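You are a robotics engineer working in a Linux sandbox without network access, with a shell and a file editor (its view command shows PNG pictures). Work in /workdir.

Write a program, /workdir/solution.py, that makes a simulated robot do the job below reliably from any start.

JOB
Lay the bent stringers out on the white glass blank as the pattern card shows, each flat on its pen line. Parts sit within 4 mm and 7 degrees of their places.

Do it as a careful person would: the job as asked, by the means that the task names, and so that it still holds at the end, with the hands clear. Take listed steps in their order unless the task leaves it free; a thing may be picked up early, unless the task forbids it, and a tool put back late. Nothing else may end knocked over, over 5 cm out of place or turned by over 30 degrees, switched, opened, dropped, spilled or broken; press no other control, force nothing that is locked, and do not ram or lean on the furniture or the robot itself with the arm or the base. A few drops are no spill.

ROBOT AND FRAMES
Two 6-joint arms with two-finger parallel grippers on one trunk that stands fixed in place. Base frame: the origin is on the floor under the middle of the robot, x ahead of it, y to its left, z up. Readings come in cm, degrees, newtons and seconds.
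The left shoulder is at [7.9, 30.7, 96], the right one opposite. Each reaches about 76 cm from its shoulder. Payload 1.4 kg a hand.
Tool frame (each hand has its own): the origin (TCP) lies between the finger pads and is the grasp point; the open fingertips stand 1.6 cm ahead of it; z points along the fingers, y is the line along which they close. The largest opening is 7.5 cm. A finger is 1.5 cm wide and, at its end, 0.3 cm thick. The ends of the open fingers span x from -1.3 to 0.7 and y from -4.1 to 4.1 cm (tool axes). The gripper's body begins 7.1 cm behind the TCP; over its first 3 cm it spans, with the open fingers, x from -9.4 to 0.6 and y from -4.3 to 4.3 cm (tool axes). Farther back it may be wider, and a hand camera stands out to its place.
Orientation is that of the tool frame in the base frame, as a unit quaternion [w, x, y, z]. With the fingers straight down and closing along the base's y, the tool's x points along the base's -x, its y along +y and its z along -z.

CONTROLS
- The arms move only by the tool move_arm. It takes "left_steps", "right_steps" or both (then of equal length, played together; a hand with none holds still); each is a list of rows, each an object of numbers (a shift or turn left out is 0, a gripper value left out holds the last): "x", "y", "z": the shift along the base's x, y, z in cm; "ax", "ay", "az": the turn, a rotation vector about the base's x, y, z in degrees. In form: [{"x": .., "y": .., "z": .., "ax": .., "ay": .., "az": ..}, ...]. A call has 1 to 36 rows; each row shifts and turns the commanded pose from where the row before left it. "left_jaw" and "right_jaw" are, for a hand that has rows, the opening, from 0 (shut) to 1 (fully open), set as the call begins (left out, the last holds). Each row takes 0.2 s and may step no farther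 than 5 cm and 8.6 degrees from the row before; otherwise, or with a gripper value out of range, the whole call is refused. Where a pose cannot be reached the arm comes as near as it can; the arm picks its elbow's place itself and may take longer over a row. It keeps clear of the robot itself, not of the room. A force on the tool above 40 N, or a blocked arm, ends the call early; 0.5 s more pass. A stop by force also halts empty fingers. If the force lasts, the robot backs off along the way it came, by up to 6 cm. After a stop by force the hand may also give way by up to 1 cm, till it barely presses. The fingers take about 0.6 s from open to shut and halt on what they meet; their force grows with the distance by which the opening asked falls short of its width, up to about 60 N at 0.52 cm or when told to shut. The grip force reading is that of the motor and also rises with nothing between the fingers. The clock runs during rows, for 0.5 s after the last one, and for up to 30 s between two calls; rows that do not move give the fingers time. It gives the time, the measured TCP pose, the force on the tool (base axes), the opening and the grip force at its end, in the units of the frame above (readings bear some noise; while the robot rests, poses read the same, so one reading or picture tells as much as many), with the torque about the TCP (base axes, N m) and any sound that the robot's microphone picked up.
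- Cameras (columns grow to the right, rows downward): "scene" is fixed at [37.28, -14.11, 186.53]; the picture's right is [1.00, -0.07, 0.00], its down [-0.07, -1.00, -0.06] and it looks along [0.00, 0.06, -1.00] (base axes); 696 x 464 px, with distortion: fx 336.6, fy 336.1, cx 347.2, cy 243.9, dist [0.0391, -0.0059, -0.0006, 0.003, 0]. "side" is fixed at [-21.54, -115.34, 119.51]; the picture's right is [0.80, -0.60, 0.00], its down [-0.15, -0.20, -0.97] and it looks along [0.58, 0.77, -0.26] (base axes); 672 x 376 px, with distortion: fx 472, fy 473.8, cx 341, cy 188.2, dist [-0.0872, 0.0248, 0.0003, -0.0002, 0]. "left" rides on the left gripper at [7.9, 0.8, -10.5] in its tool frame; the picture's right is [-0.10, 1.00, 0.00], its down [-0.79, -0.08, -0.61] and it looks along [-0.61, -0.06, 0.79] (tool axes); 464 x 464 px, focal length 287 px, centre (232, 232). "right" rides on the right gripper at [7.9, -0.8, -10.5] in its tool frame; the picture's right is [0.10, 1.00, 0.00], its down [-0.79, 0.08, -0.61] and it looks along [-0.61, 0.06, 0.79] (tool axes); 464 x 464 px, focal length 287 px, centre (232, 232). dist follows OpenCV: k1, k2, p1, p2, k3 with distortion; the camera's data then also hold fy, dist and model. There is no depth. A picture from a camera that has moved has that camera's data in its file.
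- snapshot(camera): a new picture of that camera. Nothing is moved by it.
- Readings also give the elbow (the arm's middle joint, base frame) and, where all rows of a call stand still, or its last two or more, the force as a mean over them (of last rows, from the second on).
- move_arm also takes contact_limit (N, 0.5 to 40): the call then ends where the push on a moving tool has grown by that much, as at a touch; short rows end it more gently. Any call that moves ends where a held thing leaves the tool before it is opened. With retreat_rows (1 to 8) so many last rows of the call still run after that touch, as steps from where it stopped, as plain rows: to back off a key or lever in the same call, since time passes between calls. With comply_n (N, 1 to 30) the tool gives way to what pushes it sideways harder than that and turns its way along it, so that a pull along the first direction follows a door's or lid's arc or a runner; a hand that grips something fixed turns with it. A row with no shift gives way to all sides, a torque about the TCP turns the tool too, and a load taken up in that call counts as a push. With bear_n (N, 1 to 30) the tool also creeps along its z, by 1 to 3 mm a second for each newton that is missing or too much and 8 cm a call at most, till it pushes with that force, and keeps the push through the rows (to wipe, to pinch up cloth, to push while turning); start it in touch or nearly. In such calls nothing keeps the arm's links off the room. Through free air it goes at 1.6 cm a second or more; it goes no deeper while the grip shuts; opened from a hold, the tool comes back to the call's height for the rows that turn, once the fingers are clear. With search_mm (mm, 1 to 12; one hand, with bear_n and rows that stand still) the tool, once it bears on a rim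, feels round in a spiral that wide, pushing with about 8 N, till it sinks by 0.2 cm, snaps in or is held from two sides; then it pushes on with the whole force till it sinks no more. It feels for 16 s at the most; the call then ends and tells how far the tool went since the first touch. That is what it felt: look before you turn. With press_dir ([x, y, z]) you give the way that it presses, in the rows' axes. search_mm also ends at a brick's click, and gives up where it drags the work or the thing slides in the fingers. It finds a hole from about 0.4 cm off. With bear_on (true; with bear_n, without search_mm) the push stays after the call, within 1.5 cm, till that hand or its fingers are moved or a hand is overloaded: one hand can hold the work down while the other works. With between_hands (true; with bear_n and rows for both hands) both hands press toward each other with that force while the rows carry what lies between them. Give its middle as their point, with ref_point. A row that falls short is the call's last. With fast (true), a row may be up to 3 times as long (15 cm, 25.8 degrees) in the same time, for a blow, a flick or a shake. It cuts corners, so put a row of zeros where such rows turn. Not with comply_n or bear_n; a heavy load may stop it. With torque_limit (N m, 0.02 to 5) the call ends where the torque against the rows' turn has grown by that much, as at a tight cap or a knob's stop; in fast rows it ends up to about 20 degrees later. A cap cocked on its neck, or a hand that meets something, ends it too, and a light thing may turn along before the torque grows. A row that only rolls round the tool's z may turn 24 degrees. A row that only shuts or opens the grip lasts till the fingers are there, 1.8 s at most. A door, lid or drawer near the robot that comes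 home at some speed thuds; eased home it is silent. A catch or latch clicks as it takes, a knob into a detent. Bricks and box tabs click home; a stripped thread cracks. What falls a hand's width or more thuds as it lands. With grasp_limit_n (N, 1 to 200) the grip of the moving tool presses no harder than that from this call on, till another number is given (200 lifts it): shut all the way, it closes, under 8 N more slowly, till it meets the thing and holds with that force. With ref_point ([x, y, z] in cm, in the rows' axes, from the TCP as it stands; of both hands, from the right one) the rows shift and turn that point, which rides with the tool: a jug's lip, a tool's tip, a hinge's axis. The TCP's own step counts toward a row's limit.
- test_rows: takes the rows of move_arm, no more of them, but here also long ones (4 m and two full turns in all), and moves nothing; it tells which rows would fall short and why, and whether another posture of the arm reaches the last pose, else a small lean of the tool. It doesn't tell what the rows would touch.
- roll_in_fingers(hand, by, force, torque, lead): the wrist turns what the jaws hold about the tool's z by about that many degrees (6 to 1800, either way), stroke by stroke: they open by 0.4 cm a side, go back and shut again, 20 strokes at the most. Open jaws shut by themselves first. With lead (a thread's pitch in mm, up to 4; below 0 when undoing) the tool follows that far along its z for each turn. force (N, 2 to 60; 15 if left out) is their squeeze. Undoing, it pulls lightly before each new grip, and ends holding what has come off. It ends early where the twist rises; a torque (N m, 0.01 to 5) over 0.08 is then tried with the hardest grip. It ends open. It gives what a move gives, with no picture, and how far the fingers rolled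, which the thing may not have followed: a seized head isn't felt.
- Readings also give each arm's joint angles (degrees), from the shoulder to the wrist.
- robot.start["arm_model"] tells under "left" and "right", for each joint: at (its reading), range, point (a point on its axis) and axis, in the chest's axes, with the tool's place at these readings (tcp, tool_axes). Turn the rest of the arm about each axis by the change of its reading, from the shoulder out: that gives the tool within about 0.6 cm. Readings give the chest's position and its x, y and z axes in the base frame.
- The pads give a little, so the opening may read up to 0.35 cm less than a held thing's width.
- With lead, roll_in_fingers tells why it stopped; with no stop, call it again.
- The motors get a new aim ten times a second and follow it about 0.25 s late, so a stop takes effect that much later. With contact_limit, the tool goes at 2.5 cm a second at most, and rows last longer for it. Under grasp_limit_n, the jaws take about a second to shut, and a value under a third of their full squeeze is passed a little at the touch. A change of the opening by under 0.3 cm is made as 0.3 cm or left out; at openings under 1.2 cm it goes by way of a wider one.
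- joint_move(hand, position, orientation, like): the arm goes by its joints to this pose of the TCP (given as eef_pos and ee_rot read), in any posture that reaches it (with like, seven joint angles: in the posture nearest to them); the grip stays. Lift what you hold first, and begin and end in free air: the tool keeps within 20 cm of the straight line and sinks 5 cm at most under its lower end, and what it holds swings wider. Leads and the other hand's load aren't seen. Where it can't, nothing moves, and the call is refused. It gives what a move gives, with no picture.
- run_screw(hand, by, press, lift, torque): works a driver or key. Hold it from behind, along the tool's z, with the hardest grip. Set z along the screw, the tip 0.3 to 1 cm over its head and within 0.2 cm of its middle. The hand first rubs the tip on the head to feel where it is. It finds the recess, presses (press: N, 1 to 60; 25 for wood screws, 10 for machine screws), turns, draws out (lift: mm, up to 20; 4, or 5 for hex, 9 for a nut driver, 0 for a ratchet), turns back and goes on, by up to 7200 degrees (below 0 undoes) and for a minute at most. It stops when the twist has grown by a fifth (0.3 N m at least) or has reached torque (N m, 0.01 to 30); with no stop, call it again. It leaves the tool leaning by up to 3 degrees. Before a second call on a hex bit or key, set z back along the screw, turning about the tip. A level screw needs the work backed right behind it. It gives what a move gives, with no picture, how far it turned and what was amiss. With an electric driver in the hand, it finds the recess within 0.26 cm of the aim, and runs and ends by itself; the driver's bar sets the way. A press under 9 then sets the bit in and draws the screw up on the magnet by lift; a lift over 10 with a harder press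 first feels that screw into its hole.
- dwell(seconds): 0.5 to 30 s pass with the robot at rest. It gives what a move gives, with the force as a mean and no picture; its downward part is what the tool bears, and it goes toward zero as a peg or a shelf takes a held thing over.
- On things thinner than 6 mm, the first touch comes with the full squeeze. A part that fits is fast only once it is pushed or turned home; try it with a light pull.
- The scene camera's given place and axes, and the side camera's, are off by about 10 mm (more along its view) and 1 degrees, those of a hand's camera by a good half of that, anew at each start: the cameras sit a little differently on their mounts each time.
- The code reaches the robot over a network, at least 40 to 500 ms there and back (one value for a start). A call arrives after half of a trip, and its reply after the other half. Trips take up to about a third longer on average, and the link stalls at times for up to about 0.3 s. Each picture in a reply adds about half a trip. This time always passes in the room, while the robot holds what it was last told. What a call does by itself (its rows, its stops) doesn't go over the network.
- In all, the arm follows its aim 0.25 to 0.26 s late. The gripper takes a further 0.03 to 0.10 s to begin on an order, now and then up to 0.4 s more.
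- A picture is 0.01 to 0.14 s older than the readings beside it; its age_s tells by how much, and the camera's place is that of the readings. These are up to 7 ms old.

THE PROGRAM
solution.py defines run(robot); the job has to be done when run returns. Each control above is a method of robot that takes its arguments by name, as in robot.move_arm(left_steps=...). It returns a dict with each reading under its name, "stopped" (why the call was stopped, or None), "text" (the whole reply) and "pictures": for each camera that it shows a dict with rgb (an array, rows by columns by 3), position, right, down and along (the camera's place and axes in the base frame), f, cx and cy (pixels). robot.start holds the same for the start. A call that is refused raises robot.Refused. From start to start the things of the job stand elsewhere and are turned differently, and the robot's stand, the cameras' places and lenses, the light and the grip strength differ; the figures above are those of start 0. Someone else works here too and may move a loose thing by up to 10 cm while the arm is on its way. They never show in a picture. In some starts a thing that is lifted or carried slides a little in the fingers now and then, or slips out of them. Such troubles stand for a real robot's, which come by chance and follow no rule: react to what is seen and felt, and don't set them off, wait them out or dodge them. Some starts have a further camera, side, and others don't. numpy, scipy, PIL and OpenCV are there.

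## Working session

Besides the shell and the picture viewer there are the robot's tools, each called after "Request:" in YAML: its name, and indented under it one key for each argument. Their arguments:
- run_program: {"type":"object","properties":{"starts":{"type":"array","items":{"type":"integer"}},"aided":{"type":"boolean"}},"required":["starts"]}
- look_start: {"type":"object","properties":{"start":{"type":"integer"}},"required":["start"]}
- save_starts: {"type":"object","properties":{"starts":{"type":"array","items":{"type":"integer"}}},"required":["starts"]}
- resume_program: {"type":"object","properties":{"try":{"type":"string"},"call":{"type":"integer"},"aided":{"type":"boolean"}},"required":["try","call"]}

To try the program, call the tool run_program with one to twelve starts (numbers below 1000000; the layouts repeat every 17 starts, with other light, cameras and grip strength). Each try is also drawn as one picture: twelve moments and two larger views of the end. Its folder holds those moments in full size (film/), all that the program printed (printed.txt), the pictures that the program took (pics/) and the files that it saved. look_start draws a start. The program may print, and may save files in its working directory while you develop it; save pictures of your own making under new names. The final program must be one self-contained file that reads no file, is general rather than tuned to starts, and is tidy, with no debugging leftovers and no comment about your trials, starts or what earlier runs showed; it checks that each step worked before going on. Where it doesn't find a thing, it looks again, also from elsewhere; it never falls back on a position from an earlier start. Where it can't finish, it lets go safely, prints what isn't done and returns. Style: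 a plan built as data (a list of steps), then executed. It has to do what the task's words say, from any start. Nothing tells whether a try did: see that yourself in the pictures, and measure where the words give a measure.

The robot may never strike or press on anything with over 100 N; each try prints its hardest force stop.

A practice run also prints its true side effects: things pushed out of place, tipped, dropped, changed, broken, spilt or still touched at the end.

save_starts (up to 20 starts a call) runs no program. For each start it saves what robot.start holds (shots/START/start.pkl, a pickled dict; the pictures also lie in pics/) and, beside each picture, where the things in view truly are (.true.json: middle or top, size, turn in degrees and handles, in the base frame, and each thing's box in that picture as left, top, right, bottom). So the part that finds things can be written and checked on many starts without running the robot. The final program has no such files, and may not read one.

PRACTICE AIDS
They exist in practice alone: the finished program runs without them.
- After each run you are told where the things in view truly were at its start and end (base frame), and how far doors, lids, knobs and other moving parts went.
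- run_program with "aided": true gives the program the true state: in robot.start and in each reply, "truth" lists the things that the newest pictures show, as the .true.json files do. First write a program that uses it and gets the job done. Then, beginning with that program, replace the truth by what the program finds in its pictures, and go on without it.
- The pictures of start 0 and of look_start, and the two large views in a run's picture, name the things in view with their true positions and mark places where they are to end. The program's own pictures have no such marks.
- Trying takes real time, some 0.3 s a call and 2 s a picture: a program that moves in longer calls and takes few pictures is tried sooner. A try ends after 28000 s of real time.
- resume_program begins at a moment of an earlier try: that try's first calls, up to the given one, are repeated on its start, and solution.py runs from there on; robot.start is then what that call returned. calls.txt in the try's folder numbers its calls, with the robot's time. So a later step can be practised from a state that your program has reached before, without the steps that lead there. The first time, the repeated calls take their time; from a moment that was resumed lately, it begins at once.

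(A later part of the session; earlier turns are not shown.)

View /tmp/a.png

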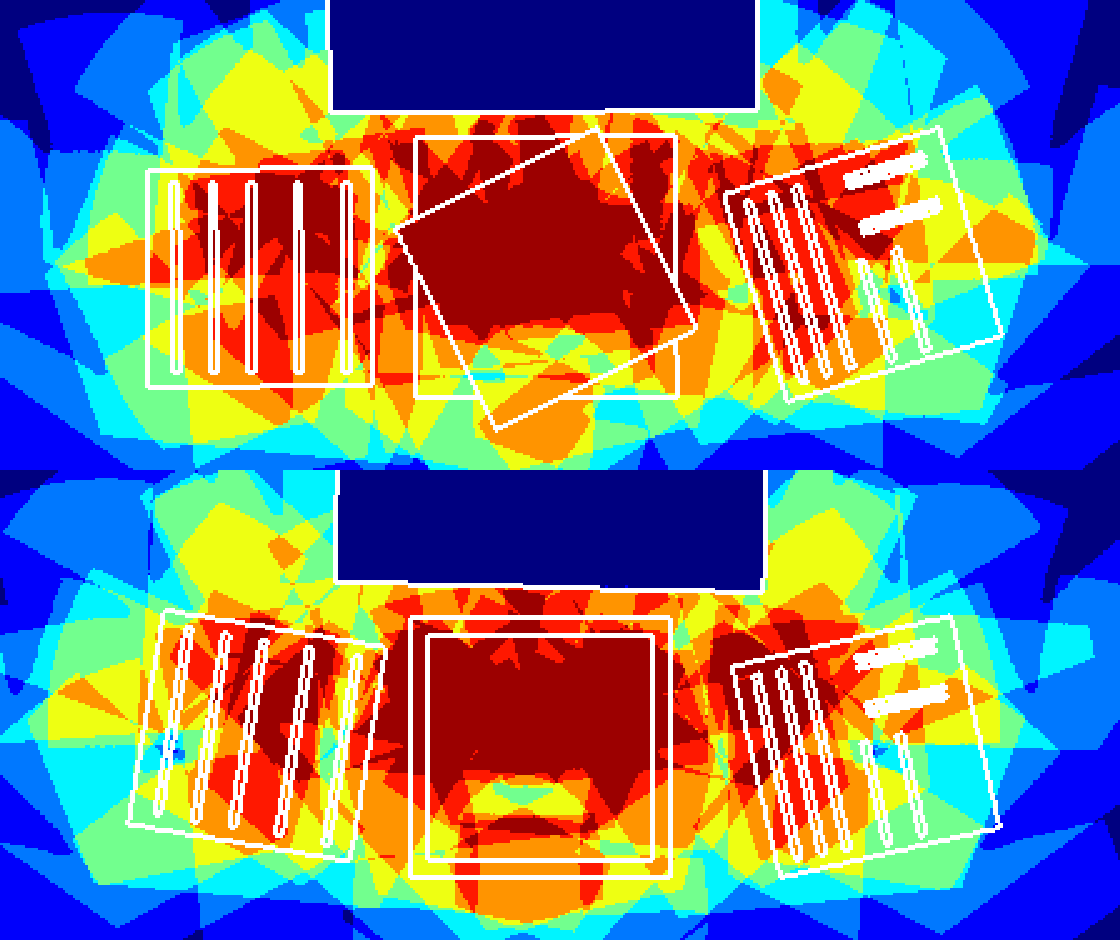

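Request:
run_program:
  starts: [0,1,2,3,4,5,6,7]
  aided: true

```text
start 0: the program ran to its end; ended at 127 s after 65 calls; force stops 0; side effects: none; picture: runs/009_start0/film.png
truly, at the start (base frame, cm): white glass blank middle [46.6, -11.2, 74.5], turned 168.0 degrees; long corner stringer middle [40.3, 14.1, 75.8], turned 152.0 degrees; long corner stringer middle [36.9, 15.8, 75.3], turned 2.0 degrees; long corner stringer middle [65.5, 16.4, 74.1], turned -91.0 degrees; long corner stringer middle [54.9, 21.6, 75.8], turned -40.0 degrees; hook stringer middle [41.8, 8.9, 75.8], turned -85.0 degrees; hook stringer middle [49.7, 9.5, 75.8], turned -85.0 degrees; short corner stringer middle [53.4, -39.0, 75.9], turned 149.0 degrees; short corner stringer middle [50.1, -46.2, 75.1], turned -160.0 degrees; short corner stringer middle [52.3, -46.4, 75.6], turned -117.0 degrees; short corner stringer middle [56.8, -40.2, 75.8], turned -62.0 degrees; square loop stringer middle [53.8, -22.9, 74.9], turned 54.0 degrees; square loop stringer middle [49.1, -37.6, 75.8], turned 134.0 degrees; zigzag stringer middle [49.4, -50.0, 75.8], turned -107.0 degrees; zigzag stringer middle [53.9, -51.4, 75.8], turned -107.0 degrees; matchbox middle [43.0, 55.0, 74.9], turned -20.0 degrees
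truly, at the end (base frame, cm): white glass blank middle [46.6, -11.2, 74.5], turned 168.0 degrees; long corner stringer middle [40.3, 14.1, 75.8], turned 152.0 degrees; long corner stringer middle [36.9, 15.8, 75.3], turned 2.0 degrees; long corner stringer middle [65.5, 16.4, 74.1], turned -91.0 degrees; long corner stringer middle [54.9, 21.6, 75.8], turned -40.0 degrees; short corner stringer middle [53.4, -39.0, 75.9], turned 149.0 degrees; short corner stringer middle [50.1, -46.2, 75.1], turned -160.0 degrees; short corner stringer middle [52.3, -46.4, 75.6], turned -117.0 degrees; short corner stringer middle [56.8, -40.2, 75.8], turned -62.0 degrees; square loop stringer middle [53.8, -22.9, 74.9], turned 54.0 degrees; square loop stringer middle [49.1, -37.6, 75.8], turned 134.0 degrees; zigzag stringer middle [49.4, -50.0, 75.8], turned -107.0 degrees; zigzag stringer middle [53.9, -51.4, 75.8], turned -107.0 degrees; yellow pane middle [34.0, 67.5, 80.2], turned -180.0 degrees; matchbox middle [43.0, 55.0, 74.9], turned -20.0 degrees; blue pane middle [34.0, 71.5, 80.2], turned -180.0 degrees

start 1: the program ran to its end; ended at 141 s after 65 calls; force stops 0; side effects: none; picture: runs/009_start1/film.png
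truly, at the start (base frame, cm): white glass blank middle [45.6, -1.1, 74.6], turned 5.0 degrees; long corner stringer middle [53.3, 31.8, 75.4], turned 53.0 degrees; long corner stringer middle [57.1, 12.6, 74.3], turned -3.0 degrees; long corner stringer middle [51.5, 26.0, 75.6], turned 28.0 degrees; long corner stringer middle [56.0, 36.4, 75.8], turned -36.0 degrees; hook stringer middle [43.8, 22.8, 75.8], turned -81.0 degrees; hook stringer middle [51.7, 24.0, 75.8], turned -81.0 degrees; short corner stringer middle [50.1, -43.3, 74.1], turned -171.0 degrees; short corner stringer middle [53.7, -22.9, 75.8], turned -55.0 degrees; square loop stringer middle [59.4, -5.1, 74.6], turned 48.0 degrees; square loop stringer middle [49.6, -19.8, 75.8], turned 86.0 degrees; zigzag stringer middle [47.5, -33.6, 75.8], turned -100.0 degrees; zigzag stringer middle [52.3, -34.4, 75.8], turned -100.0 degrees; ribbed cooling slab middle [48.5, 30.5, 74.8], turned -81.0 degrees; ribbed cooling slab middle [44.9, -28.1, 74.8], turned -100.0 degrees; short candle middle [15.5, -74.0, 77.9], turned -90.0 degrees
truly, at the end (base frame, cm): white glass blank middle [45.6, -1.1, 74.6], turned 5.0 degrees; long corner stringer middle [53.3, 31.8, 75.4], turned 53.0 degrees; long corner stringer middle [57.1, 12.6, 74.3], turned -3.0 degrees; long corner stringer middle [51.5, 26.0, 75.6], turned 28.0 degrees; long corner stringer middle [56.0, 36.4, 75.8], turned -36.0 degrees; hook stringer middle [43.8, 22.8, 75.8], turned -81.0 degrees; hook stringer middle [51.7, 24.0, 75.8], turned -81.0 degrees; short corner stringer middle [50.1, -43.3, 74.1], turned -171.0 degrees; short corner stringer middle [53.7, -22.9, 75.8], turned -55.0 degrees; square loop stringer middle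 [59.4, -5.1, 74.6], turned 48.0 degrees; square loop stringer middle [49.6, -19.8, 75.8], turned 86.0 degrees; zigzag stringer middle [47.5, -33.6, 75.8], turned -100.0 degrees; zigzag stringer middle [52.3, -34.4, 75.8], turned -100.0 degrees; short candle middle [15.5, -74.0, 77.9], turned -90.0 degrees; short candle middle [15.5, -80.0, 77.9], turned -90.0 degrees; ribbed cooling slab middle [48.5, 30.5, 74.8], turned -81.0 degrees

start 2: the program ran to its end; ended at 123 s after 65 calls; force stops 0; side effects: none; picture: runs/009_start2/film.png
truly, at the start (base frame, cm): white glass blank middle [49.2, 0.0, 74.6], turned -5.0 degrees; long corner stringer middle [56.7, 32.3, 75.8], turned 177.0 degrees; long corner stringer middle [53.4, 39.4, 75.0], turned 134.0 degrees; long corner stringer middle [59.0, 30.5, 75.8], turned -52.0 degrees; hook stringer middle [43.6, 20.6, 75.8], turned -97.0 degrees; hook stringer middle [51.6, 19.7, 75.8], turned -97.0 degrees; short corner stringer middle [35.6, -24.1, 75.1], turned 6.0 degrees; short corner stringer middle [41.4, -32.2, 75.4], turned -92.0 degrees; short corner stringer middle [54.5, -27.3, 75.8], turned -55.0 degrees; square loop stringer middle [53.4, -15.1, 74.3], turned -157.0 degrees; square loop stringer middle [57.4, -14.8, 74.4], turned -176.0 degrees; zigzag stringer middle [48.4, -38.0, 75.8], turned -100.0 degrees; zigzag stringer middle [53.1, -38.8, 75.8], turned -100.0 degrees; ribbed cooling slab middle [45.8, -32.5, 74.8], turned -100.0 degrees; ribbed cooling slab middle [50.2, 26.8, 74.8], turned -97.0 degrees
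truly, at the end (base frame, cm): white glass blank middle [49.2, 0.0, 74.6], turned -5.0 degrees; long corner stringer middle [56.7, 32.3, 75.8], turned 177.0 degrees; long corner stringer middle [53.4, 39.4, 75.0], turned 134.0 degrees; long corner stringer middle [59.0, 30.5, 75.8], turned -52.0 degrees; hook stringer middle [43.6, 20.6, 75.8], turned -97.0 degrees; hook stringer middle [51.6, 19.7, 75.8], turned -97.0 degrees; short corner stringer middle [35.6, -24.1, 75.1], turned 6.0 degrees; short corner stringer middle [41.4, -32.2, 75.4], turned -92.0 degrees; short corner stringer middle [54.5, -27.3, 75.8], turned -55.0 degrees; square loop stringer middle [53.4, -15.1, 74.3], turned -157.0 degrees; square loop stringer middle [57.4, -14.8, 74.4], turned -176.0 degrees; zigzag stringer middle [48.4, -38.0, 75.8], turned -100.0 degrees; zigzag stringer middle [53.1, -38.8, 75.8], turned -100.0 degrees; matchbox middle [43.0, 65.0, 74.9], turned -20.0 degrees; ribbed cooling slab middle [45.8, -32.5, 74.8], turned -100.0 degrees; short candle middle [15.5, -79.0, 77.9], turned -90.0 degrees

start 3: the program ran to its end; ended at 132 s after 65 calls; force stops 0; side effects: none; picture: runs/009_start3/film.png
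truly, at the start (base frame, cm): white glass blank middle [43.5, -12.5, 74.5], turned -90.0 degrees; long corner stringer middle [48.4, 15.4, 74.8], turned 38.0 degrees; long corner stringer middle [40.9, 13.2, 76.0], turned 99.0 degrees; long corner stringer middle [45.1, -15.6, 74.9], turned -150.0 degrees; long corner stringer middle [49.5, 20.0, 75.8], turned -49.0 degrees; hook stringer middle [34.6, 9.4, 75.8], turned -94.0 degrees; hook stringer middle [42.6, 8.8, 75.8], turned -94.0 degrees; short corner stringer middle [33.6, -6.6, 74.9], turned 113.0 degrees; short corner stringer middle [49.9, -10.9, 75.0], turned -71.0 degrees; short corner stringer middle [37.3, -15.7, 74.9], turned 76.0 degrees; short corner stringer middle [49.6, -32.9, 75.8], turned -41.0 degrees; square loop stringer middle [49.6, -12.0, 74.9], turned 136.0 degrees; square loop stringer middle [40.6, -18.7, 74.9], turned -168.0 degrees; zigzag stringer middle [46.3, -44.8, 75.8], turned -86.0 degrees; zigzag stringer middle [51.0, -44.4, 75.8], turned -86.0 degrees; ribbed cooling slab middle [40.9, 15.9, 74.8], turned -94.0 degrees
truly, at the end (base frame, cm): white glass blank middle [43.5, -12.5, 74.5], turned -90.0 degrees; long corner stringer middle [48.4, 15.4, 74.8], turned 38.0 degrees; long corner stringer middle [40.9, 13.2, 76.0], turned 99.0 degrees; long corner stringer middle [45.1, -15.6, 74.9], turned -150.0 degrees; long corner stringer middle [49.5, 20.0, 75.8], turned -49.0 degrees; hook stringer middle [34.6, 9.4, 75.8], turned -94.0 degrees; hook stringer middle [42.6, 8.8, 75.8], turned -94.0 degrees; short corner stringer middle [33.6, -6.6, 74.9], turned 113.0 degrees; short corner stringer middle [49.9, -10.9, 75.0], turned -71.0 degrees; short corner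 stringer middle [37.3, -15.7, 74.9], turned 76.0 degrees; short corner stringer middle [49.6, -32.9, 75.8], turned -41.0 degrees; square loop stringer middle [49.6, -12.0, 74.9], turned 136.0 degrees; square loop stringer middle [40.6, -18.7, 74.9], turned -168.0 degrees; zigzag stringer middle [46.3, -44.8, 75.8], turned -86.0 degrees; zigzag stringer middle [51.0, -44.4, 75.8], turned -86.0 degrees; yellow pane middle [29.0, 67.5, 80.2], turned -180.0 degrees

start 4: the program ran to its end; ended at 125 s after 65 calls; force stops 0; side effects: none; picture: runs/009_start4/film.png
truly, at the start (base frame, cm): white glass blank middle [37.9, -0.6, 74.5], turned -93.0 degrees; long corner stringer middle [39.1, 13.1, 75.6], turned -44.0 degrees; long corner stringer middle [32.7, 23.9, 76.0], turned -92.0 degrees; long corner stringer middle [25.2, 5.5, 74.9], turned -120.0 degrees; long corner stringer middle [46.7, 32.2, 75.8], turned -48.0 degrees; hook stringer middle [32.1, 21.3, 75.8], turned -93.0 degrees; hook stringer middle [40.1, 20.9, 75.8], turned -93.0 degrees; short corner stringer middle [48.3, -30.4, 74.1], turned 125.0 degrees; short corner stringer middle [30.5, -3.4, 74.9], turned 180.0 degrees; short corner stringer middle [45.4, 6.2, 74.9], turned -126.0 degrees; short corner stringer middle [41.1, -28.3, 75.8], turned -33.0 degrees; square loop stringer middle [47.8, -13.4, 74.6], turned -123.0 degrees; square loop stringer middle [34.5, -1.0, 74.9], turned 87.0 degrees; zigzag stringer middle [39.5, -40.5, 75.8], turned -78.0 degrees; zigzag stringer middle [44.2, -39.5, 75.8], turned -78.0 degrees; ribbed cooling slab middle [38.2, 27.9, 74.8], turned -93.0 degrees
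truly, at the end (base frame, cm): white glass blank middle [37.9, -0.6, 74.5], turned -93.0 degrees; long corner stringer middle [39.1, 13.1, 75.6], turned -44.0 degrees; long corner stringer middle [32.7, 23.9, 76.0], turned -92.0 degrees; long corner stringer middle [25.2, 5.5, 74.9], turned -120.0 degrees; long corner stringer middle [46.7, 32.2, 75.8], turned -48.0 degrees; hook stringer middle [32.1, 21.3, 75.8], turned -93.0 degrees; hook stringer middle [40.1, 20.9, 75.8], turned -93.0 degrees; short corner stringer middle [48.3, -30.4, 74.1], turned 125.0 degrees; short corner stringer middle [30.5, -3.4, 74.9], turned 180.0 degrees; short corner stringer middle [45.4, 6.2, 74.9], turned -126.0 degrees; short corner stringer middle [41.1, -28.3, 75.8], turned -33.0 degrees; square loop stringer middle [47.8, -13.4, 74.6], turned -123.0 degrees; square loop stringer middle [34.5, -1.0, 74.9], turned 87.0 degrees; zigzag stringer middle [39.5, -40.5, 75.8], turned -78.0 degrees; zigzag stringer middle [44.2, -39.5, 75.8], turned -78.0 degrees; ribbed cooling slab middle [35.0, -36.3, 74.8], turned -78.0 degrees

start 5: the program ran to its end; ended at 136 s after 65 calls; force stops 0; side effects: none; picture: runs/009_start5/film.png
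truly, at the start (base frame, cm): white glass blank middle [43.5, -2.5, 74.5], turned -90.0 degrees; long corner stringer middle [32.1, 21.0, 76.2], turned -6.0 degrees; long corner stringer middle [41.5, 10.8, 75.0], turned 170.0 degrees; long corner stringer middle [39.6, 5.8, 74.6], turned 172.0 degrees; long corner stringer middle [49.4, 28.5, 75.8], turned -57.0 degrees; hook stringer middle [33.1, 20.2, 75.8], turned -102.0 degrees; hook stringer middle [40.9, 18.5, 75.8], turned -102.0 degrees; short corner stringer middle [29.6, -11.1, 74.2], turned -75.0 degrees; short corner stringer middle [35.6, -7.6, 75.0], turned -31.0 degrees; short corner stringer middle [49.8, -26.7, 75.8], turned 9.0 degrees; short corner stringer middle [49.2, -26.2, 75.8], turned -38.0 degrees; square loop stringer middle [49.7, -8.2, 74.9], turned -156.0 degrees; square loop stringer middle [35.8, -11.5, 74.9], turned 6.0 degrees; zigzag stringer middle [46.4, -38.3, 75.8], turned -83.0 degrees; zigzag stringer middle [51.2, -37.7, 75.8], turned -83.0 degrees; ribbed cooling slab middle [42.4, -33.7, 74.8], turned -83.0 degrees
truly, at the end (base frame, cm): white glass blank middle [43.5, -2.5, 74.5], turned -90.0 degrees; long corner stringer middle [32.1, 21.0, 76.2], turned -6.0 degrees; long corner stringer middle [41.5, 10.8, 75.0], turned 170.0 degrees; long corner stringer middle [39.6, 5.8, 74.6], turned 172.0 degrees; long corner stringer middle [49.4, 28.5, 75.8], turned -57.0 degrees; hook stringer middle [33.1, 20.2, 75.8], turned -102.0 degrees; hook stringer middle [40.9, 18.5, 75.8], turned -102.0 degrees; short corner stringer middle [29.6, -11.1, 74.2], turned -75.0 degrees; short corner stringer middle [35.6, -7.6, 75.0], turned -31.0 degrees; short corner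 stringer middle [49.8, -26.7, 75.8], turned 9.0 degrees; short corner stringer middle [49.2, -26.2, 75.8], turned -38.0 degrees; square loop stringer middle [49.7, -8.2, 74.9], turned -156.0 degrees; square loop stringer middle [35.8, -11.5, 74.9], turned 6.0 degrees; zigzag stringer middle [46.4, -38.3, 75.8], turned -83.0 degrees; zigzag stringer middle [51.2, -37.7, 75.8], turned -83.0 degrees; ribbed cooling slab middle [42.4, -33.7, 74.8], turned -83.0 degrees

start 6: the program ran to its end; ended at 125 s after 65 calls; force stops 0; side effects: none; picture: runs/009_start6/film.png
truly, at the start (base frame, cm): white glass blank middle [48.5, -2.5, 74.5], turned -90.0 degrees; long corner stringer middle [58.9, 36.3, 75.3], turned -95.0 degrees; long corner stringer middle [34.2, 36.6, 74.1], turned -110.0 degrees; long corner stringer middle [55.8, 33.0, 75.7], turned 142.0 degrees; long corner stringer middle [54.8, 30.7, 75.8], turned -49.0 degrees; hook stringer middle [39.9, 20.2, 75.8], turned -94.0 degrees; hook stringer middle [47.8, 19.6, 75.8], turned -94.0 degrees; short corner stringer middle [45.1, -29.8, 75.7], turned -88.0 degrees; short corner stringer middle [61.3, -37.7, 74.1], turned -3.0 degrees; short corner stringer middle [33.1, -20.3, 74.1], turned -118.0 degrees; short corner stringer middle [56.4, -24.8, 75.8], turned -48.0 degrees; square loop stringer middle [61.9, -35.4, 74.1], turned 71.0 degrees; square loop stringer middle [60.3, 1.3, 74.7], turned 19.0 degrees; zigzag stringer middle [51.6, -36.1, 75.8], turned -93.0 degrees; zigzag stringer middle [56.4, -36.4, 75.8], turned -93.0 degrees; ribbed cooling slab middle [46.2, 26.6, 74.8], turned -94.0 degrees
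truly, at the end (base frame, cm): white glass blank middle [48.5, -2.5, 74.5], turned -90.0 degrees; long corner stringer middle [58.9, 36.3, 75.3], turned -95.0 degrees; long corner stringer middle [34.2, 36.6, 74.1], turned -110.0 degrees; long corner stringer middle [55.8, 33.0, 75.7], turned 142.0 degrees; long corner stringer middle [54.8, 30.7, 75.8], turned -49.0 degrees; hook stringer middle [39.9, 20.2, 75.8], turned -94.0 degrees; hook stringer middle [47.8, 19.6, 75.8], turned -94.0 degrees; short corner stringer middle [45.1, -29.8, 75.7], turned -88.0 degrees; short corner stringer middle [61.3, -37.7, 74.1], turned -3.0 degrees; short corner stringer middle [33.1, -20.3, 74.1], turned -118.0 degrees; short corner stringer middle [56.4, -24.8, 75.8], turned -48.0 degrees; square loop stringer middle [61.9, -35.4, 74.1], turned 71.0 degrees; square loop stringer middle [60.3, 1.3, 74.7], turned 19.0 degrees; zigzag stringer middle [51.6, -36.1, 75.8], turned -93.0 degrees; zigzag stringer middle [56.4, -36.4, 75.8], turned -93.0 degrees; matchbox middle [43.0, 65.0, 74.9], turned -20.0 degrees

start 7: the program ran to its end; ended at 129 s after 65 calls; force stops 0; side effects: none; picture: runs/009_start7/film.png
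truly, at the start (base frame, cm): white glass blank middle [43.5, -7.5, 74.5], turned -90.0 degrees; long corner stringer middle [52.4, 32.0, 75.2], turned -62.0 degrees; long corner stringer middle [38.5, 31.3, 75.4], turned 49.0 degrees; long corner stringer middle [51.3, 10.0, 74.7], turned 178.0 degrees; long corner stringer middle [52.7, 27.8, 75.8], turned -55.0 degrees; hook stringer middle [36.8, 18.8, 75.8], turned -100.0 degrees; hook stringer middle [44.6, 17.4, 75.8], turned -100.0 degrees; short corner stringer middle [48.4, -26.2, 75.7], turned -175.0 degrees; short corner stringer middle [29.7, -11.1, 74.5], turned 77.0 degrees; short corner stringer middle [33.1, -17.7, 74.9], turned 145.0 degrees; short corner stringer middle [49.9, -27.5, 75.8], turned -41.0 degrees; square loop stringer middle [46.5, -25.0, 75.7], turned -177.0 degrees; square loop stringer middle [34.4, -18.2, 75.0], turned 146.0 degrees; zigzag stringer middle [46.6, -39.4, 75.8], turned -86.0 degrees; zigzag stringer middle [51.4, -39.0, 75.8], turned -86.0 degrees; ribbed cooling slab middle [42.7, -34.7, 74.8], turned -86.0 degrees
truly, at the end (base frame, cm): white glass blank middle [43.5, -7.5, 74.5], turned -90.0 degrees; long corner stringer middle [52.4, 32.0, 75.2], turned -62.0 degrees; long corner stringer middle [38.5, 31.3, 75.4], turned 49.0 degrees; long corner stringer middle [51.3, 10.0, 74.7], turned 178.0 degrees; long corner stringer middle [52.7, 27.8, 75.8], turned -55.0 degrees; hook stringer middle [36.8, 18.8, 75.8], turned -100.0 degrees; hook stringer middle [44.6, 17.4, 75.8], turned -100.0 degrees; short corner stringer middle [48.4, -26.2, 75.7], turned -175.0 degrees; short corner stringer middle [29.7, -11.1, 74.5], turned 77.0 degrees; short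 corner stringer middle [33.1, -17.7, 74.9], turned 145.0 degrees; short corner stringer middle [49.9, -27.5, 75.8], turned -41.0 degrees; square loop stringer middle [46.5, -25.0, 75.7], turned -177.0 degrees; square loop stringer middle [34.4, -18.2, 75.0], turned 146.0 degrees; zigzag stringer middle [46.6, -39.4, 75.8], turned -86.0 degrees; zigzag stringer middle [51.4, -39.0, 75.8], turned -86.0 degrees; matchbox middle [38.0, 60.0, 74.9], turned -20.0 degrees
```

Request:
run_program:
  starts: [9,10,11,12,14,15,16]
  aided: true

```text
start 9: the program ran to its end; ended at 140 s after 65 calls; force stops 0; side effects: none; picture: runs/010_start9/film.png
truly, at the start (base frame, cm): white glass blank middle [38.9, -17.0, 74.6], turned 1.0 degrees; long corner stringer middle [55.8, 21.1, 74.9], turned -33.0 degrees; long corner stringer middle [45.9, -15.8, 75.1], turned -74.0 degrees; long corner stringer middle [50.6, 18.5, 75.8], turned -56.0 degrees; hook stringer middle [34.4, 10.0, 75.8], turned -101.0 degrees; hook stringer middle [42.3, 8.4, 75.8], turned -101.0 degrees; short corner stringer middle [51.9, -15.1, 74.3], turned 60.0 degrees; short corner stringer middle [52.7, -12.4, 74.3], turned 5.0 degrees; short corner stringer middle [47.0, -3.7, 74.3], turned 26.0 degrees; short corner stringer middle [53.0, -36.7, 75.8], turned -43.0 degrees; square loop stringer middle [33.5, -32.6, 74.6], turned -149.0 degrees; square loop stringer middle [41.8, -31.3, 74.8], turned 127.0 degrees; zigzag stringer middle [49.1, -48.4, 75.8], turned -88.0 degrees; zigzag stringer middle [53.9, -48.3, 75.8], turned -88.0 degrees; matchbox middle [38.0, 55.0, 74.9], turned -20.0 degrees; yellow pane middle [29.0, 67.5, 80.2], turned -180.0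 degrees
truly, at the end (base frame, cm): white glass blank middle [38.9, -17.0, 74.6], turned 1.0 degrees; long corner stringer middle [55.8, 21.1, 74.9], turned -33.0 degrees; long corner stringer middle [45.9, -15.8, 75.1], turned -74.0 degrees; long corner stringer middle [50.6, 18.5, 75.8], turned -56.0 degrees; hook stringer middle [34.4, 10.0, 75.8], turned -101.0 degrees; hook stringer middle [42.3, 8.4, 75.8], turned -101.0 degrees; short corner stringer middle [51.9, -15.1, 74.3], turned 60.0 degrees; short corner stringer middle [52.7, -12.4, 74.3], turned 5.0 degrees; short corner stringer middle [47.0, -3.7, 74.3], turned 26.0 degrees; short corner stringer middle [53.0, -36.7, 75.8], turned -43.0 degrees; square loop stringer middle [33.5, -32.6, 74.6], turned -149.0 degrees; square loop stringer middle [41.8, -31.3, 74.8], turned 127.0 degrees; zigzag stringer middle [49.1, -48.4, 75.8], turned -88.0 degrees; zigzag stringer middle [53.9, -48.3, 75.8], turned -88.0 degrees; yellow pane middle [29.0, 67.5, 80.2], turned -180.0 degrees; matchbox middle [38.0, 55.0, 74.9], turned -20.0 degrees

start 10: the program ran to its end; ended at 123 s after 65 calls; force stops 0; side effects: none; picture: runs/010_start10/film.png
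truly, at the start (base frame, cm): white glass blank middle [42.8, -11.5, 74.7], turned -18.0 degrees; long corner stringer middle [47.2, 2.3, 74.2], turned 2.0 degrees; long corner stringer middle [46.3, -5.4, 75.2], turned 151.0 degrees; long corner stringer middle [37.9, 6.4, 74.1], turned 40.0 degrees; long corner stringer middle [53.2, 21.9, 75.8], turned -47.0 degrees; hook stringer middle [38.8, 10.7, 75.8], turned -91.0 degrees; hook stringer middle [46.8, 10.5, 75.8], turned -91.0 degrees; short corner stringer middle [52.8, -57.1, 74.1], turned -108.0 degrees; short corner stringer middle [39.6, -29.0, 74.9], turned 119.0 degrees; short corner stringer middle [34.3, -22.6, 74.2], turned 11.0 degrees; short corner stringer middle [51.1, -33.2, 75.8], turned -47.0 degrees; square loop stringer middle [31.6, -49.9, 74.6], turned -140.0 degrees; zigzag stringer middle [46.6, -44.7, 75.8], turned -92.0 degrees; zigzag stringer middle [51.4, -44.8, 75.8], turned -92.0 degrees; ribbed cooling slab middle [43.2, -39.6, 74.8], turned -92.0 degrees; ribbed cooling slab middle [44.7, 17.4, 74.8], turned -92.0 degrees
truly, at the end (base frame, cm): white glass blank middle [42.8, -11.5, 74.7], turned -18.0 degrees; long corner stringer middle [47.2, 2.3, 74.2], turned 2.0 degrees; long corner stringer middle [46.3, -5.4, 75.2], turned 151.0 degrees; long corner stringer middle [37.9, 6.4, 74.1], turned 40.0 degrees; long corner stringer middle [53.2, 21.9, 75.8], turned -47.0 degrees; hook stringer middle [38.8, 10.7, 75.8], turned -91.0 degrees; hook stringer middle [46.8, 10.5, 75.8], turned -91.0 degrees; short corner stringer middle [52.8, -57.1, 74.1], turned -108.0 degrees; short corner stringer middle [39.6, -29.0, 74.9], turned 119.0 degrees; short corner stringer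 middle [34.3, -22.6, 74.2], turned 11.0 degrees; short corner stringer middle [51.1, -33.2, 75.8], turned -47.0 degrees; square loop stringer middle [31.6, -49.9, 74.6], turned -140.0 degrees; zigzag stringer middle [46.6, -44.7, 75.8], turned -92.0 degrees; zigzag stringer middle [51.4, -44.8, 75.8], turned -92.0 degrees; yellow pane middle [34.0, 67.5, 80.2], turned -180.0 degrees; ribbed cooling slab middle [43.2, -39.6, 74.8], turned -92.0 degrees

start 11: the program ran to its end; ended at 140 s after 65 calls; force stops 0; side effects: none; picture: runs/010_start11/film.png
truly, at the start (base frame, cm): white glass blank middle [47.6, -5.9, 74.5], turned 174.0 degrees; long corner stringer middle [41.4, 7.8, 75.0], turned 76.0 degrees; long corner stringer middle [57.9, 32.1, 75.1], turned 2.0 degrees; long corner stringer middle [55.4, 33.7, 74.6], turned 111.0 degrees; long corner stringer middle [60.0, 24.4, 75.8], turned -47.0 degrees; hook stringer middle [45.4, 13.4, 75.8], turned -92.0 degrees; hook stringer middle [53.4, 13.1, 75.8], turned -92.0 degrees; short corner stringer middle [32.9, -38.9, 74.1], turned -103.0 degrees; short corner stringer middle [54.8, -10.6, 74.9], turned -46.0 degrees; short corner stringer middle [59.1, -26.2, 74.1], turned -161.0 degrees; short corner stringer middle [57.6, -31.4, 75.8], turned -49.0 degrees; square loop stringer middle [51.5, -10.8, 75.0], turned 107.0 degrees; square loop stringer middle [50.2, -45.2, 75.5], turned -97.0 degrees; zigzag stringer middle [52.6, -42.7, 75.8], turned -94.0 degrees; zigzag stringer middle [57.4, -43.0, 75.8], turned -94.0 degrees; matchbox middle [43.0, 60.0, 74.9], turned -20.0 degrees
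truly, at the end (base frame, cm): white glass blank middle [47.6, -5.9, 74.5], turned 174.0 degrees; long corner stringer middle [41.4, 7.8, 75.0], turned 76.0 degrees; long corner stringer middle [57.9, 32.1, 75.1], turned 2.0 degrees; long corner stringer middle [55.4, 33.7, 74.6], turned 111.0 degrees; long corner stringer middle [60.0, 24.4, 75.8], turned -47.0 degrees; hook stringer middle [45.4, 13.4, 75.8], turned -92.0 degrees; hook stringer middle [53.4, 13.1, 75.8], turned -92.0 degrees; short corner stringer middle [32.9, -38.9, 74.1], turned -103.0 degrees; short corner stringer middle [54.8, -10.6, 74.9], turned -46.0 degrees; short corner stringer middle [59.1, -26.2, 74.1], turned -161.0 degrees; short corner stringer middle [57.6, -31.4, 75.8], turned -49.0 degrees; square loop stringer middle [51.5, -10.8, 75.0], turned 107.0 degrees; square loop stringer middle [50.2, -45.2, 75.5], turned -97.0 degrees; zigzag stringer middle [52.6, -42.7, 75.8], turned -94.0 degrees; zigzag stringer middle [57.4, -43.0, 75.8], turned -94.0 degrees; matchbox middle [43.0, 60.0, 74.9], turned -20.0 degrees

start 12: the program ran to its end; ended at 120 s after 65 calls; force stops 0; side effects: none; picture: runs/010_start12/film.png
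truly, at the start (base frame, cm): white glass blank middle [38.6, -12.3, 74.5], turned 92.0 degrees; long corner stringer middle [33.2, -1.6, 74.9], turned -133.0 degrees; long corner stringer middle [46.2, 34.4, 74.9], turned 10.0 degrees; long corner stringer middle [34.2, 2.7, 74.6], turned 101.0 degrees; long corner stringer middle [47.2, 26.3, 75.8], turned -67.0 degrees; hook stringer middle [29.7, 20.9, 75.8], turned -112.0 degrees; hook stringer middle [37.1, 17.9, 75.8], turned -112.0 degrees; short corner stringer middle [33.7, -27.7, 75.0], turned -167.0 degrees; short corner stringer middle [32.6, -11.2, 74.9], turned 41.0 degrees; short corner stringer middle [49.1, -14.3, 74.9], turned -23.0 degrees; short corner stringer middle [41.9, -31.8, 75.8], turned -44.0 degrees; square loop stringer middle [36.7, -48.2, 75.6], turned 123.0 degrees; square loop stringer middle [33.0, -32.9, 75.8], turned 176.0 degrees; zigzag stringer middle [38.0, -43.5, 75.8], turned -89.0 degrees; zigzag stringer middle [42.8, -43.4, 75.8], turned -89.0 degrees; ribbed cooling slab middle [34.3, -38.6, 74.8], turned -89.0 degrees
truly, at the end (base frame, cm): white glass blank middle [38.6, -12.3, 74.5], turned 92.0 degrees; long corner stringer middle [33.2, -1.6, 74.9], turned -133.0 degrees; long corner stringer middle [46.2, 34.4, 74.9], turned 10.0 degrees; long corner stringer middle [34.2, 2.7, 74.6], turned 101.0 degrees; long corner stringer middle [47.2, 26.3, 75.8], turned -67.0 degrees; hook stringer middle [29.7, 20.9, 75.8], turned -112.0 degrees; hook stringer middle [37.1, 17.9, 75.8], turned -112.0 degrees; short corner stringer middle [33.7, -27.7, 75.0], turned -167.0 degrees; short corner stringer middle [32.6, -11.2, 74.9], turned 41.0 degrees; short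 corner stringer middle [49.1, -14.3, 74.9], turned -23.0 degrees; short corner stringer middle [41.9, -31.8, 75.8], turned -44.0 degrees; square loop stringer middle [36.7, -48.2, 75.6], turned 123.0 degrees; square loop stringer middle [33.0, -32.9, 75.8], turned 176.0 degrees; zigzag stringer middle [38.0, -43.5, 75.8], turned -89.0 degrees; zigzag stringer middle [42.8, -43.4, 75.8], turned -89.0 degrees; ribbed cooling slab middle [34.3, -38.6, 74.8], turned -89.0 degrees

start 14: the program ran to its end; ended at 134 s after 65 calls; force stops 0; side effects: none; picture: runs/010_start14/film.png
truly, at the start (base frame, cm): white glass blank middle [49.6, -2.8, 74.5], turned -90.0 degrees; long corner stringer middle [48.0, 22.6, 75.9], turned -14.0 degrees; long corner stringer middle [38.3, 10.3, 75.1], turned -46.0 degrees; long corner stringer middle [41.8, 5.6, 74.5], turned 180.0 degrees; long corner stringer middle [56.6, 30.4, 75.8], turned -45.0 degrees; hook stringer middle [42.6, 18.7, 75.8], turned -90.0 degrees; hook stringer middle [50.6, 18.8, 75.8], turned -90.0 degrees; short corner stringer middle [53.2, 2.4, 74.9], turned 20.0 degrees; short corner stringer middle [47.1, -13.6, 74.9], turned -96.0 degrees; short corner stringer middle [36.0, 1.1, 74.2], turned -58.0 degrees; short corner stringer middle [55.1, -32.6, 75.8], turned -33.0 degrees; square loop stringer middle [60.9, -44.1, 75.1], turned 22.0 degrees; square loop stringer middle [49.0, 0.5, 74.9], turned -72.0 degrees; zigzag stringer middle [53.4, -44.9, 75.8], turned -78.0 degrees; zigzag stringer middle [58.1, -43.8, 75.8], turned -78.0 degrees; ribbed cooling slab middle [48.4, 25.7, 74.8], turned -90.0 degrees
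truly, at the end (base frame, cm): white glass blank middle [49.6, -2.8, 74.5], turned -90.0 degrees; long corner stringer middle [48.0, 22.6, 75.9], turned -14.0 degrees; long corner stringer middle [38.3, 10.3, 75.1], turned -46.0 degrees; long corner stringer middle [41.8, 5.6, 74.5], turned 180.0 degrees; long corner stringer middle [56.6, 30.4, 75.8], turned -45.0 degrees; hook stringer middle [42.6, 18.7, 75.8], turned -90.0 degrees; hook stringer middle [50.6, 18.8, 75.8], turned -90.0 degrees; short corner stringer middle [53.2, 2.4, 74.9], turned 20.0 degrees; short corner stringer middle [47.1, -13.6, 74.9], turned -96.0 degrees; short corner stringer middle [36.0, 1.1, 74.2], turned -58.0 degrees; short corner stringer middle [55.1, -32.6, 75.8], turned -33.0 degrees; square loop stringer middle [60.9, -44.1, 75.1], turned 22.0 degrees; square loop stringer middle [49.0, 0.5, 74.9], turned -72.0 degrees; zigzag stringer middle [53.4, -44.9, 75.8], turned -78.0 degrees; zigzag stringer middle [58.1, -43.8, 75.8], turned -78.0 degrees; yellow pane middle [34.0, 72.5, 80.2], turned -180.0 degrees

start 15: the program ran to its end; ended at 144 s after 65 calls; force stops 0; side effects: none; picture: runs/010_start15/film.png
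truly, at the start (base frame, cm): white glass blank middle [28.6, -16.6, 74.5], turned -92.0 degrees; long corner stringer middle [43.2, -9.8, 74.8], turned 27.0 degrees; long corner stringer middle [26.8, -22.1, 74.9], turned -105.0 degrees; long corner stringer middle [38.4, 21.3, 75.8], turned -33.0 degrees; hook stringer middle [27.1, 6.9, 75.8], turned -78.0 degrees; hook stringer middle [34.9, 8.6, 75.8], turned -78.0 degrees; short corner stringer middle [23.8, -59.1, 75.1], turned -131.0 degrees; short corner stringer middle [20.8, -39.4, 74.1], turned -96.0 degrees; short corner stringer middle [44.7, -53.6, 74.1], turned 175.0 degrees; short corner stringer middle [38.9, -44.7, 75.8], turned -50.0 degrees; square loop stringer middle [32.8, -22.6, 74.9], turned -175.0 degrees; square loop stringer middle [41.6, -49.0, 75.4], turned -14.0 degrees; zigzag stringer middle [33.8, -55.9, 75.8], turned -95.0 degrees; zigzag stringer middle [38.6, -56.3, 75.8], turned -95.0 degrees; ribbed cooling slab middle [30.7, -50.7, 74.8], turned -95.0 degrees; ribbed cooling slab middle [31.3, 14.9, 74.8], turned -78.0 degrees
truly, at the end (base frame, cm): white glass blank middle [28.6, -16.6, 74.5], turned -92.0 degrees; long corner stringer middle [43.2, -9.8, 74.8], turned 27.0 degrees; long corner stringer middle [26.8, -22.1, 74.9], turned -105.0 degrees; long corner stringer middle [38.4, 21.3, 75.8], turned -33.0 degrees; hook stringer middle [27.1, 6.9, 75.8], turned -78.0 degrees; hook stringer middle [34.9, 8.6, 75.8], turned -78.0 degrees; short corner stringer middle [23.8, -59.1, 75.1], turned -131.0 degrees; short corner stringer middle [20.8, -39.4, 74.1], turned -96.0 degrees; short corner stringer middle [38.9, -44.7, 75.8], turned -50.0 degrees; square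 loop stringer middle [32.8, -22.6, 74.9], turned -175.0 degrees; square loop stringer middle [41.6, -49.0, 75.4], turned -14.0 degrees; zigzag stringer middle [33.8, -55.9, 75.8], turned -95.0 degrees; zigzag stringer middle [38.6, -56.3, 75.8], turned -95.0 degrees; matchbox middle [28.0, 50.0, 74.9], turned -20.0 degrees; yellow pane middle [19.0, 62.5, 80.2], turned -180.0 degrees; ribbed cooling slab middle [30.7, -50.7, 74.8], turned -95.0 degrees

start 16: the program ran to its end; ended at 133 s after 65 calls; force stops 0; side effects: none; picture: runs/010_start16/film.png
truly, at the start (base frame, cm): white glass blank middle [35.9, -8.6, 74.5], turned 87.0 degrees; long corner stringer middle [42.6, 11.7, 75.1], turned 60.0 degrees; long corner stringer middle [24.0, -3.4, 74.5], turned 75.0 degrees; long corner stringer middle [32.4, 12.7, 75.1], turned -14.0 degrees; long corner stringer middle [46.9, 26.0, 75.8], turned -58.0 degrees; hook stringer middle [30.6, 17.8, 75.8], turned -103.0 degrees; hook stringer middle [38.4, 16.0, 75.8], turned -103.0 degrees; short corner stringer middle [35.9, -20.6, 75.1], turned -10.0 degrees; short corner stringer middle [38.1, -21.8, 74.5], turned 0.0 degrees; short corner stringer middle [41.3, -49.0, 75.1], turned -144.0 degrees; short corner stringer middle [47.1, -32.4, 75.8], turned -51.0 degrees; square loop stringer middle [30.1, -26.7, 74.9], turned -163.0 degrees; square loop stringer middle [49.9, -46.4, 74.8], turned -4.0 degrees; zigzag stringer middle [41.8, -43.5, 75.8], turned -96.0 degrees; zigzag stringer middle [46.6, -44.0, 75.8], turned -96.0 degrees; ribbed cooling slab middle [37.8, 23.2, 74.8], turned -103.0 degrees
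truly, at the end (base frame, cm): white glass blank middle [35.9, -8.6, 74.5], turned 87.0 degrees; long corner stringer middle [42.6, 11.7, 75.1], turned 60.0 degrees; long corner stringer middle [24.0, -3.4, 74.5], turned 75.0 degrees; long corner stringer middle [32.4, 12.7, 75.1], turned -14.0 degrees; long corner stringer middle [46.9, 26.0, 75.8], turned -58.0 degrees; hook stringer middle [30.6, 17.8, 75.8], turned -103.0 degrees; hook stringer middle [38.4, 16.0, 75.8], turned -103.0 degrees; short corner stringer middle [35.9, -20.6, 75.1], turned -10.0 degrees; short corner stringer middle [38.1, -21.8, 74.5], turned 0.0 degrees; short corner stringer middle [41.3, -49.0, 75.1], turned -144.0 degrees; short corner stringer middle [47.1, -32.4, 75.8], turned -51.0 degrees; square loop stringer middle [30.1, -26.7, 74.9], turned -163.0 degrees; square loop stringer middle [49.9, -46.4, 74.8], turned -4.0 degrees; zigzag stringer middle [41.8, -43.5, 75.8], turned -96.0 degrees; zigzag stringer middle [46.6, -44.0, 75.8], turned -96.0 degrees; matchbox middle [33.0, 60.0, 74.9], turned -20.0 degrees
```

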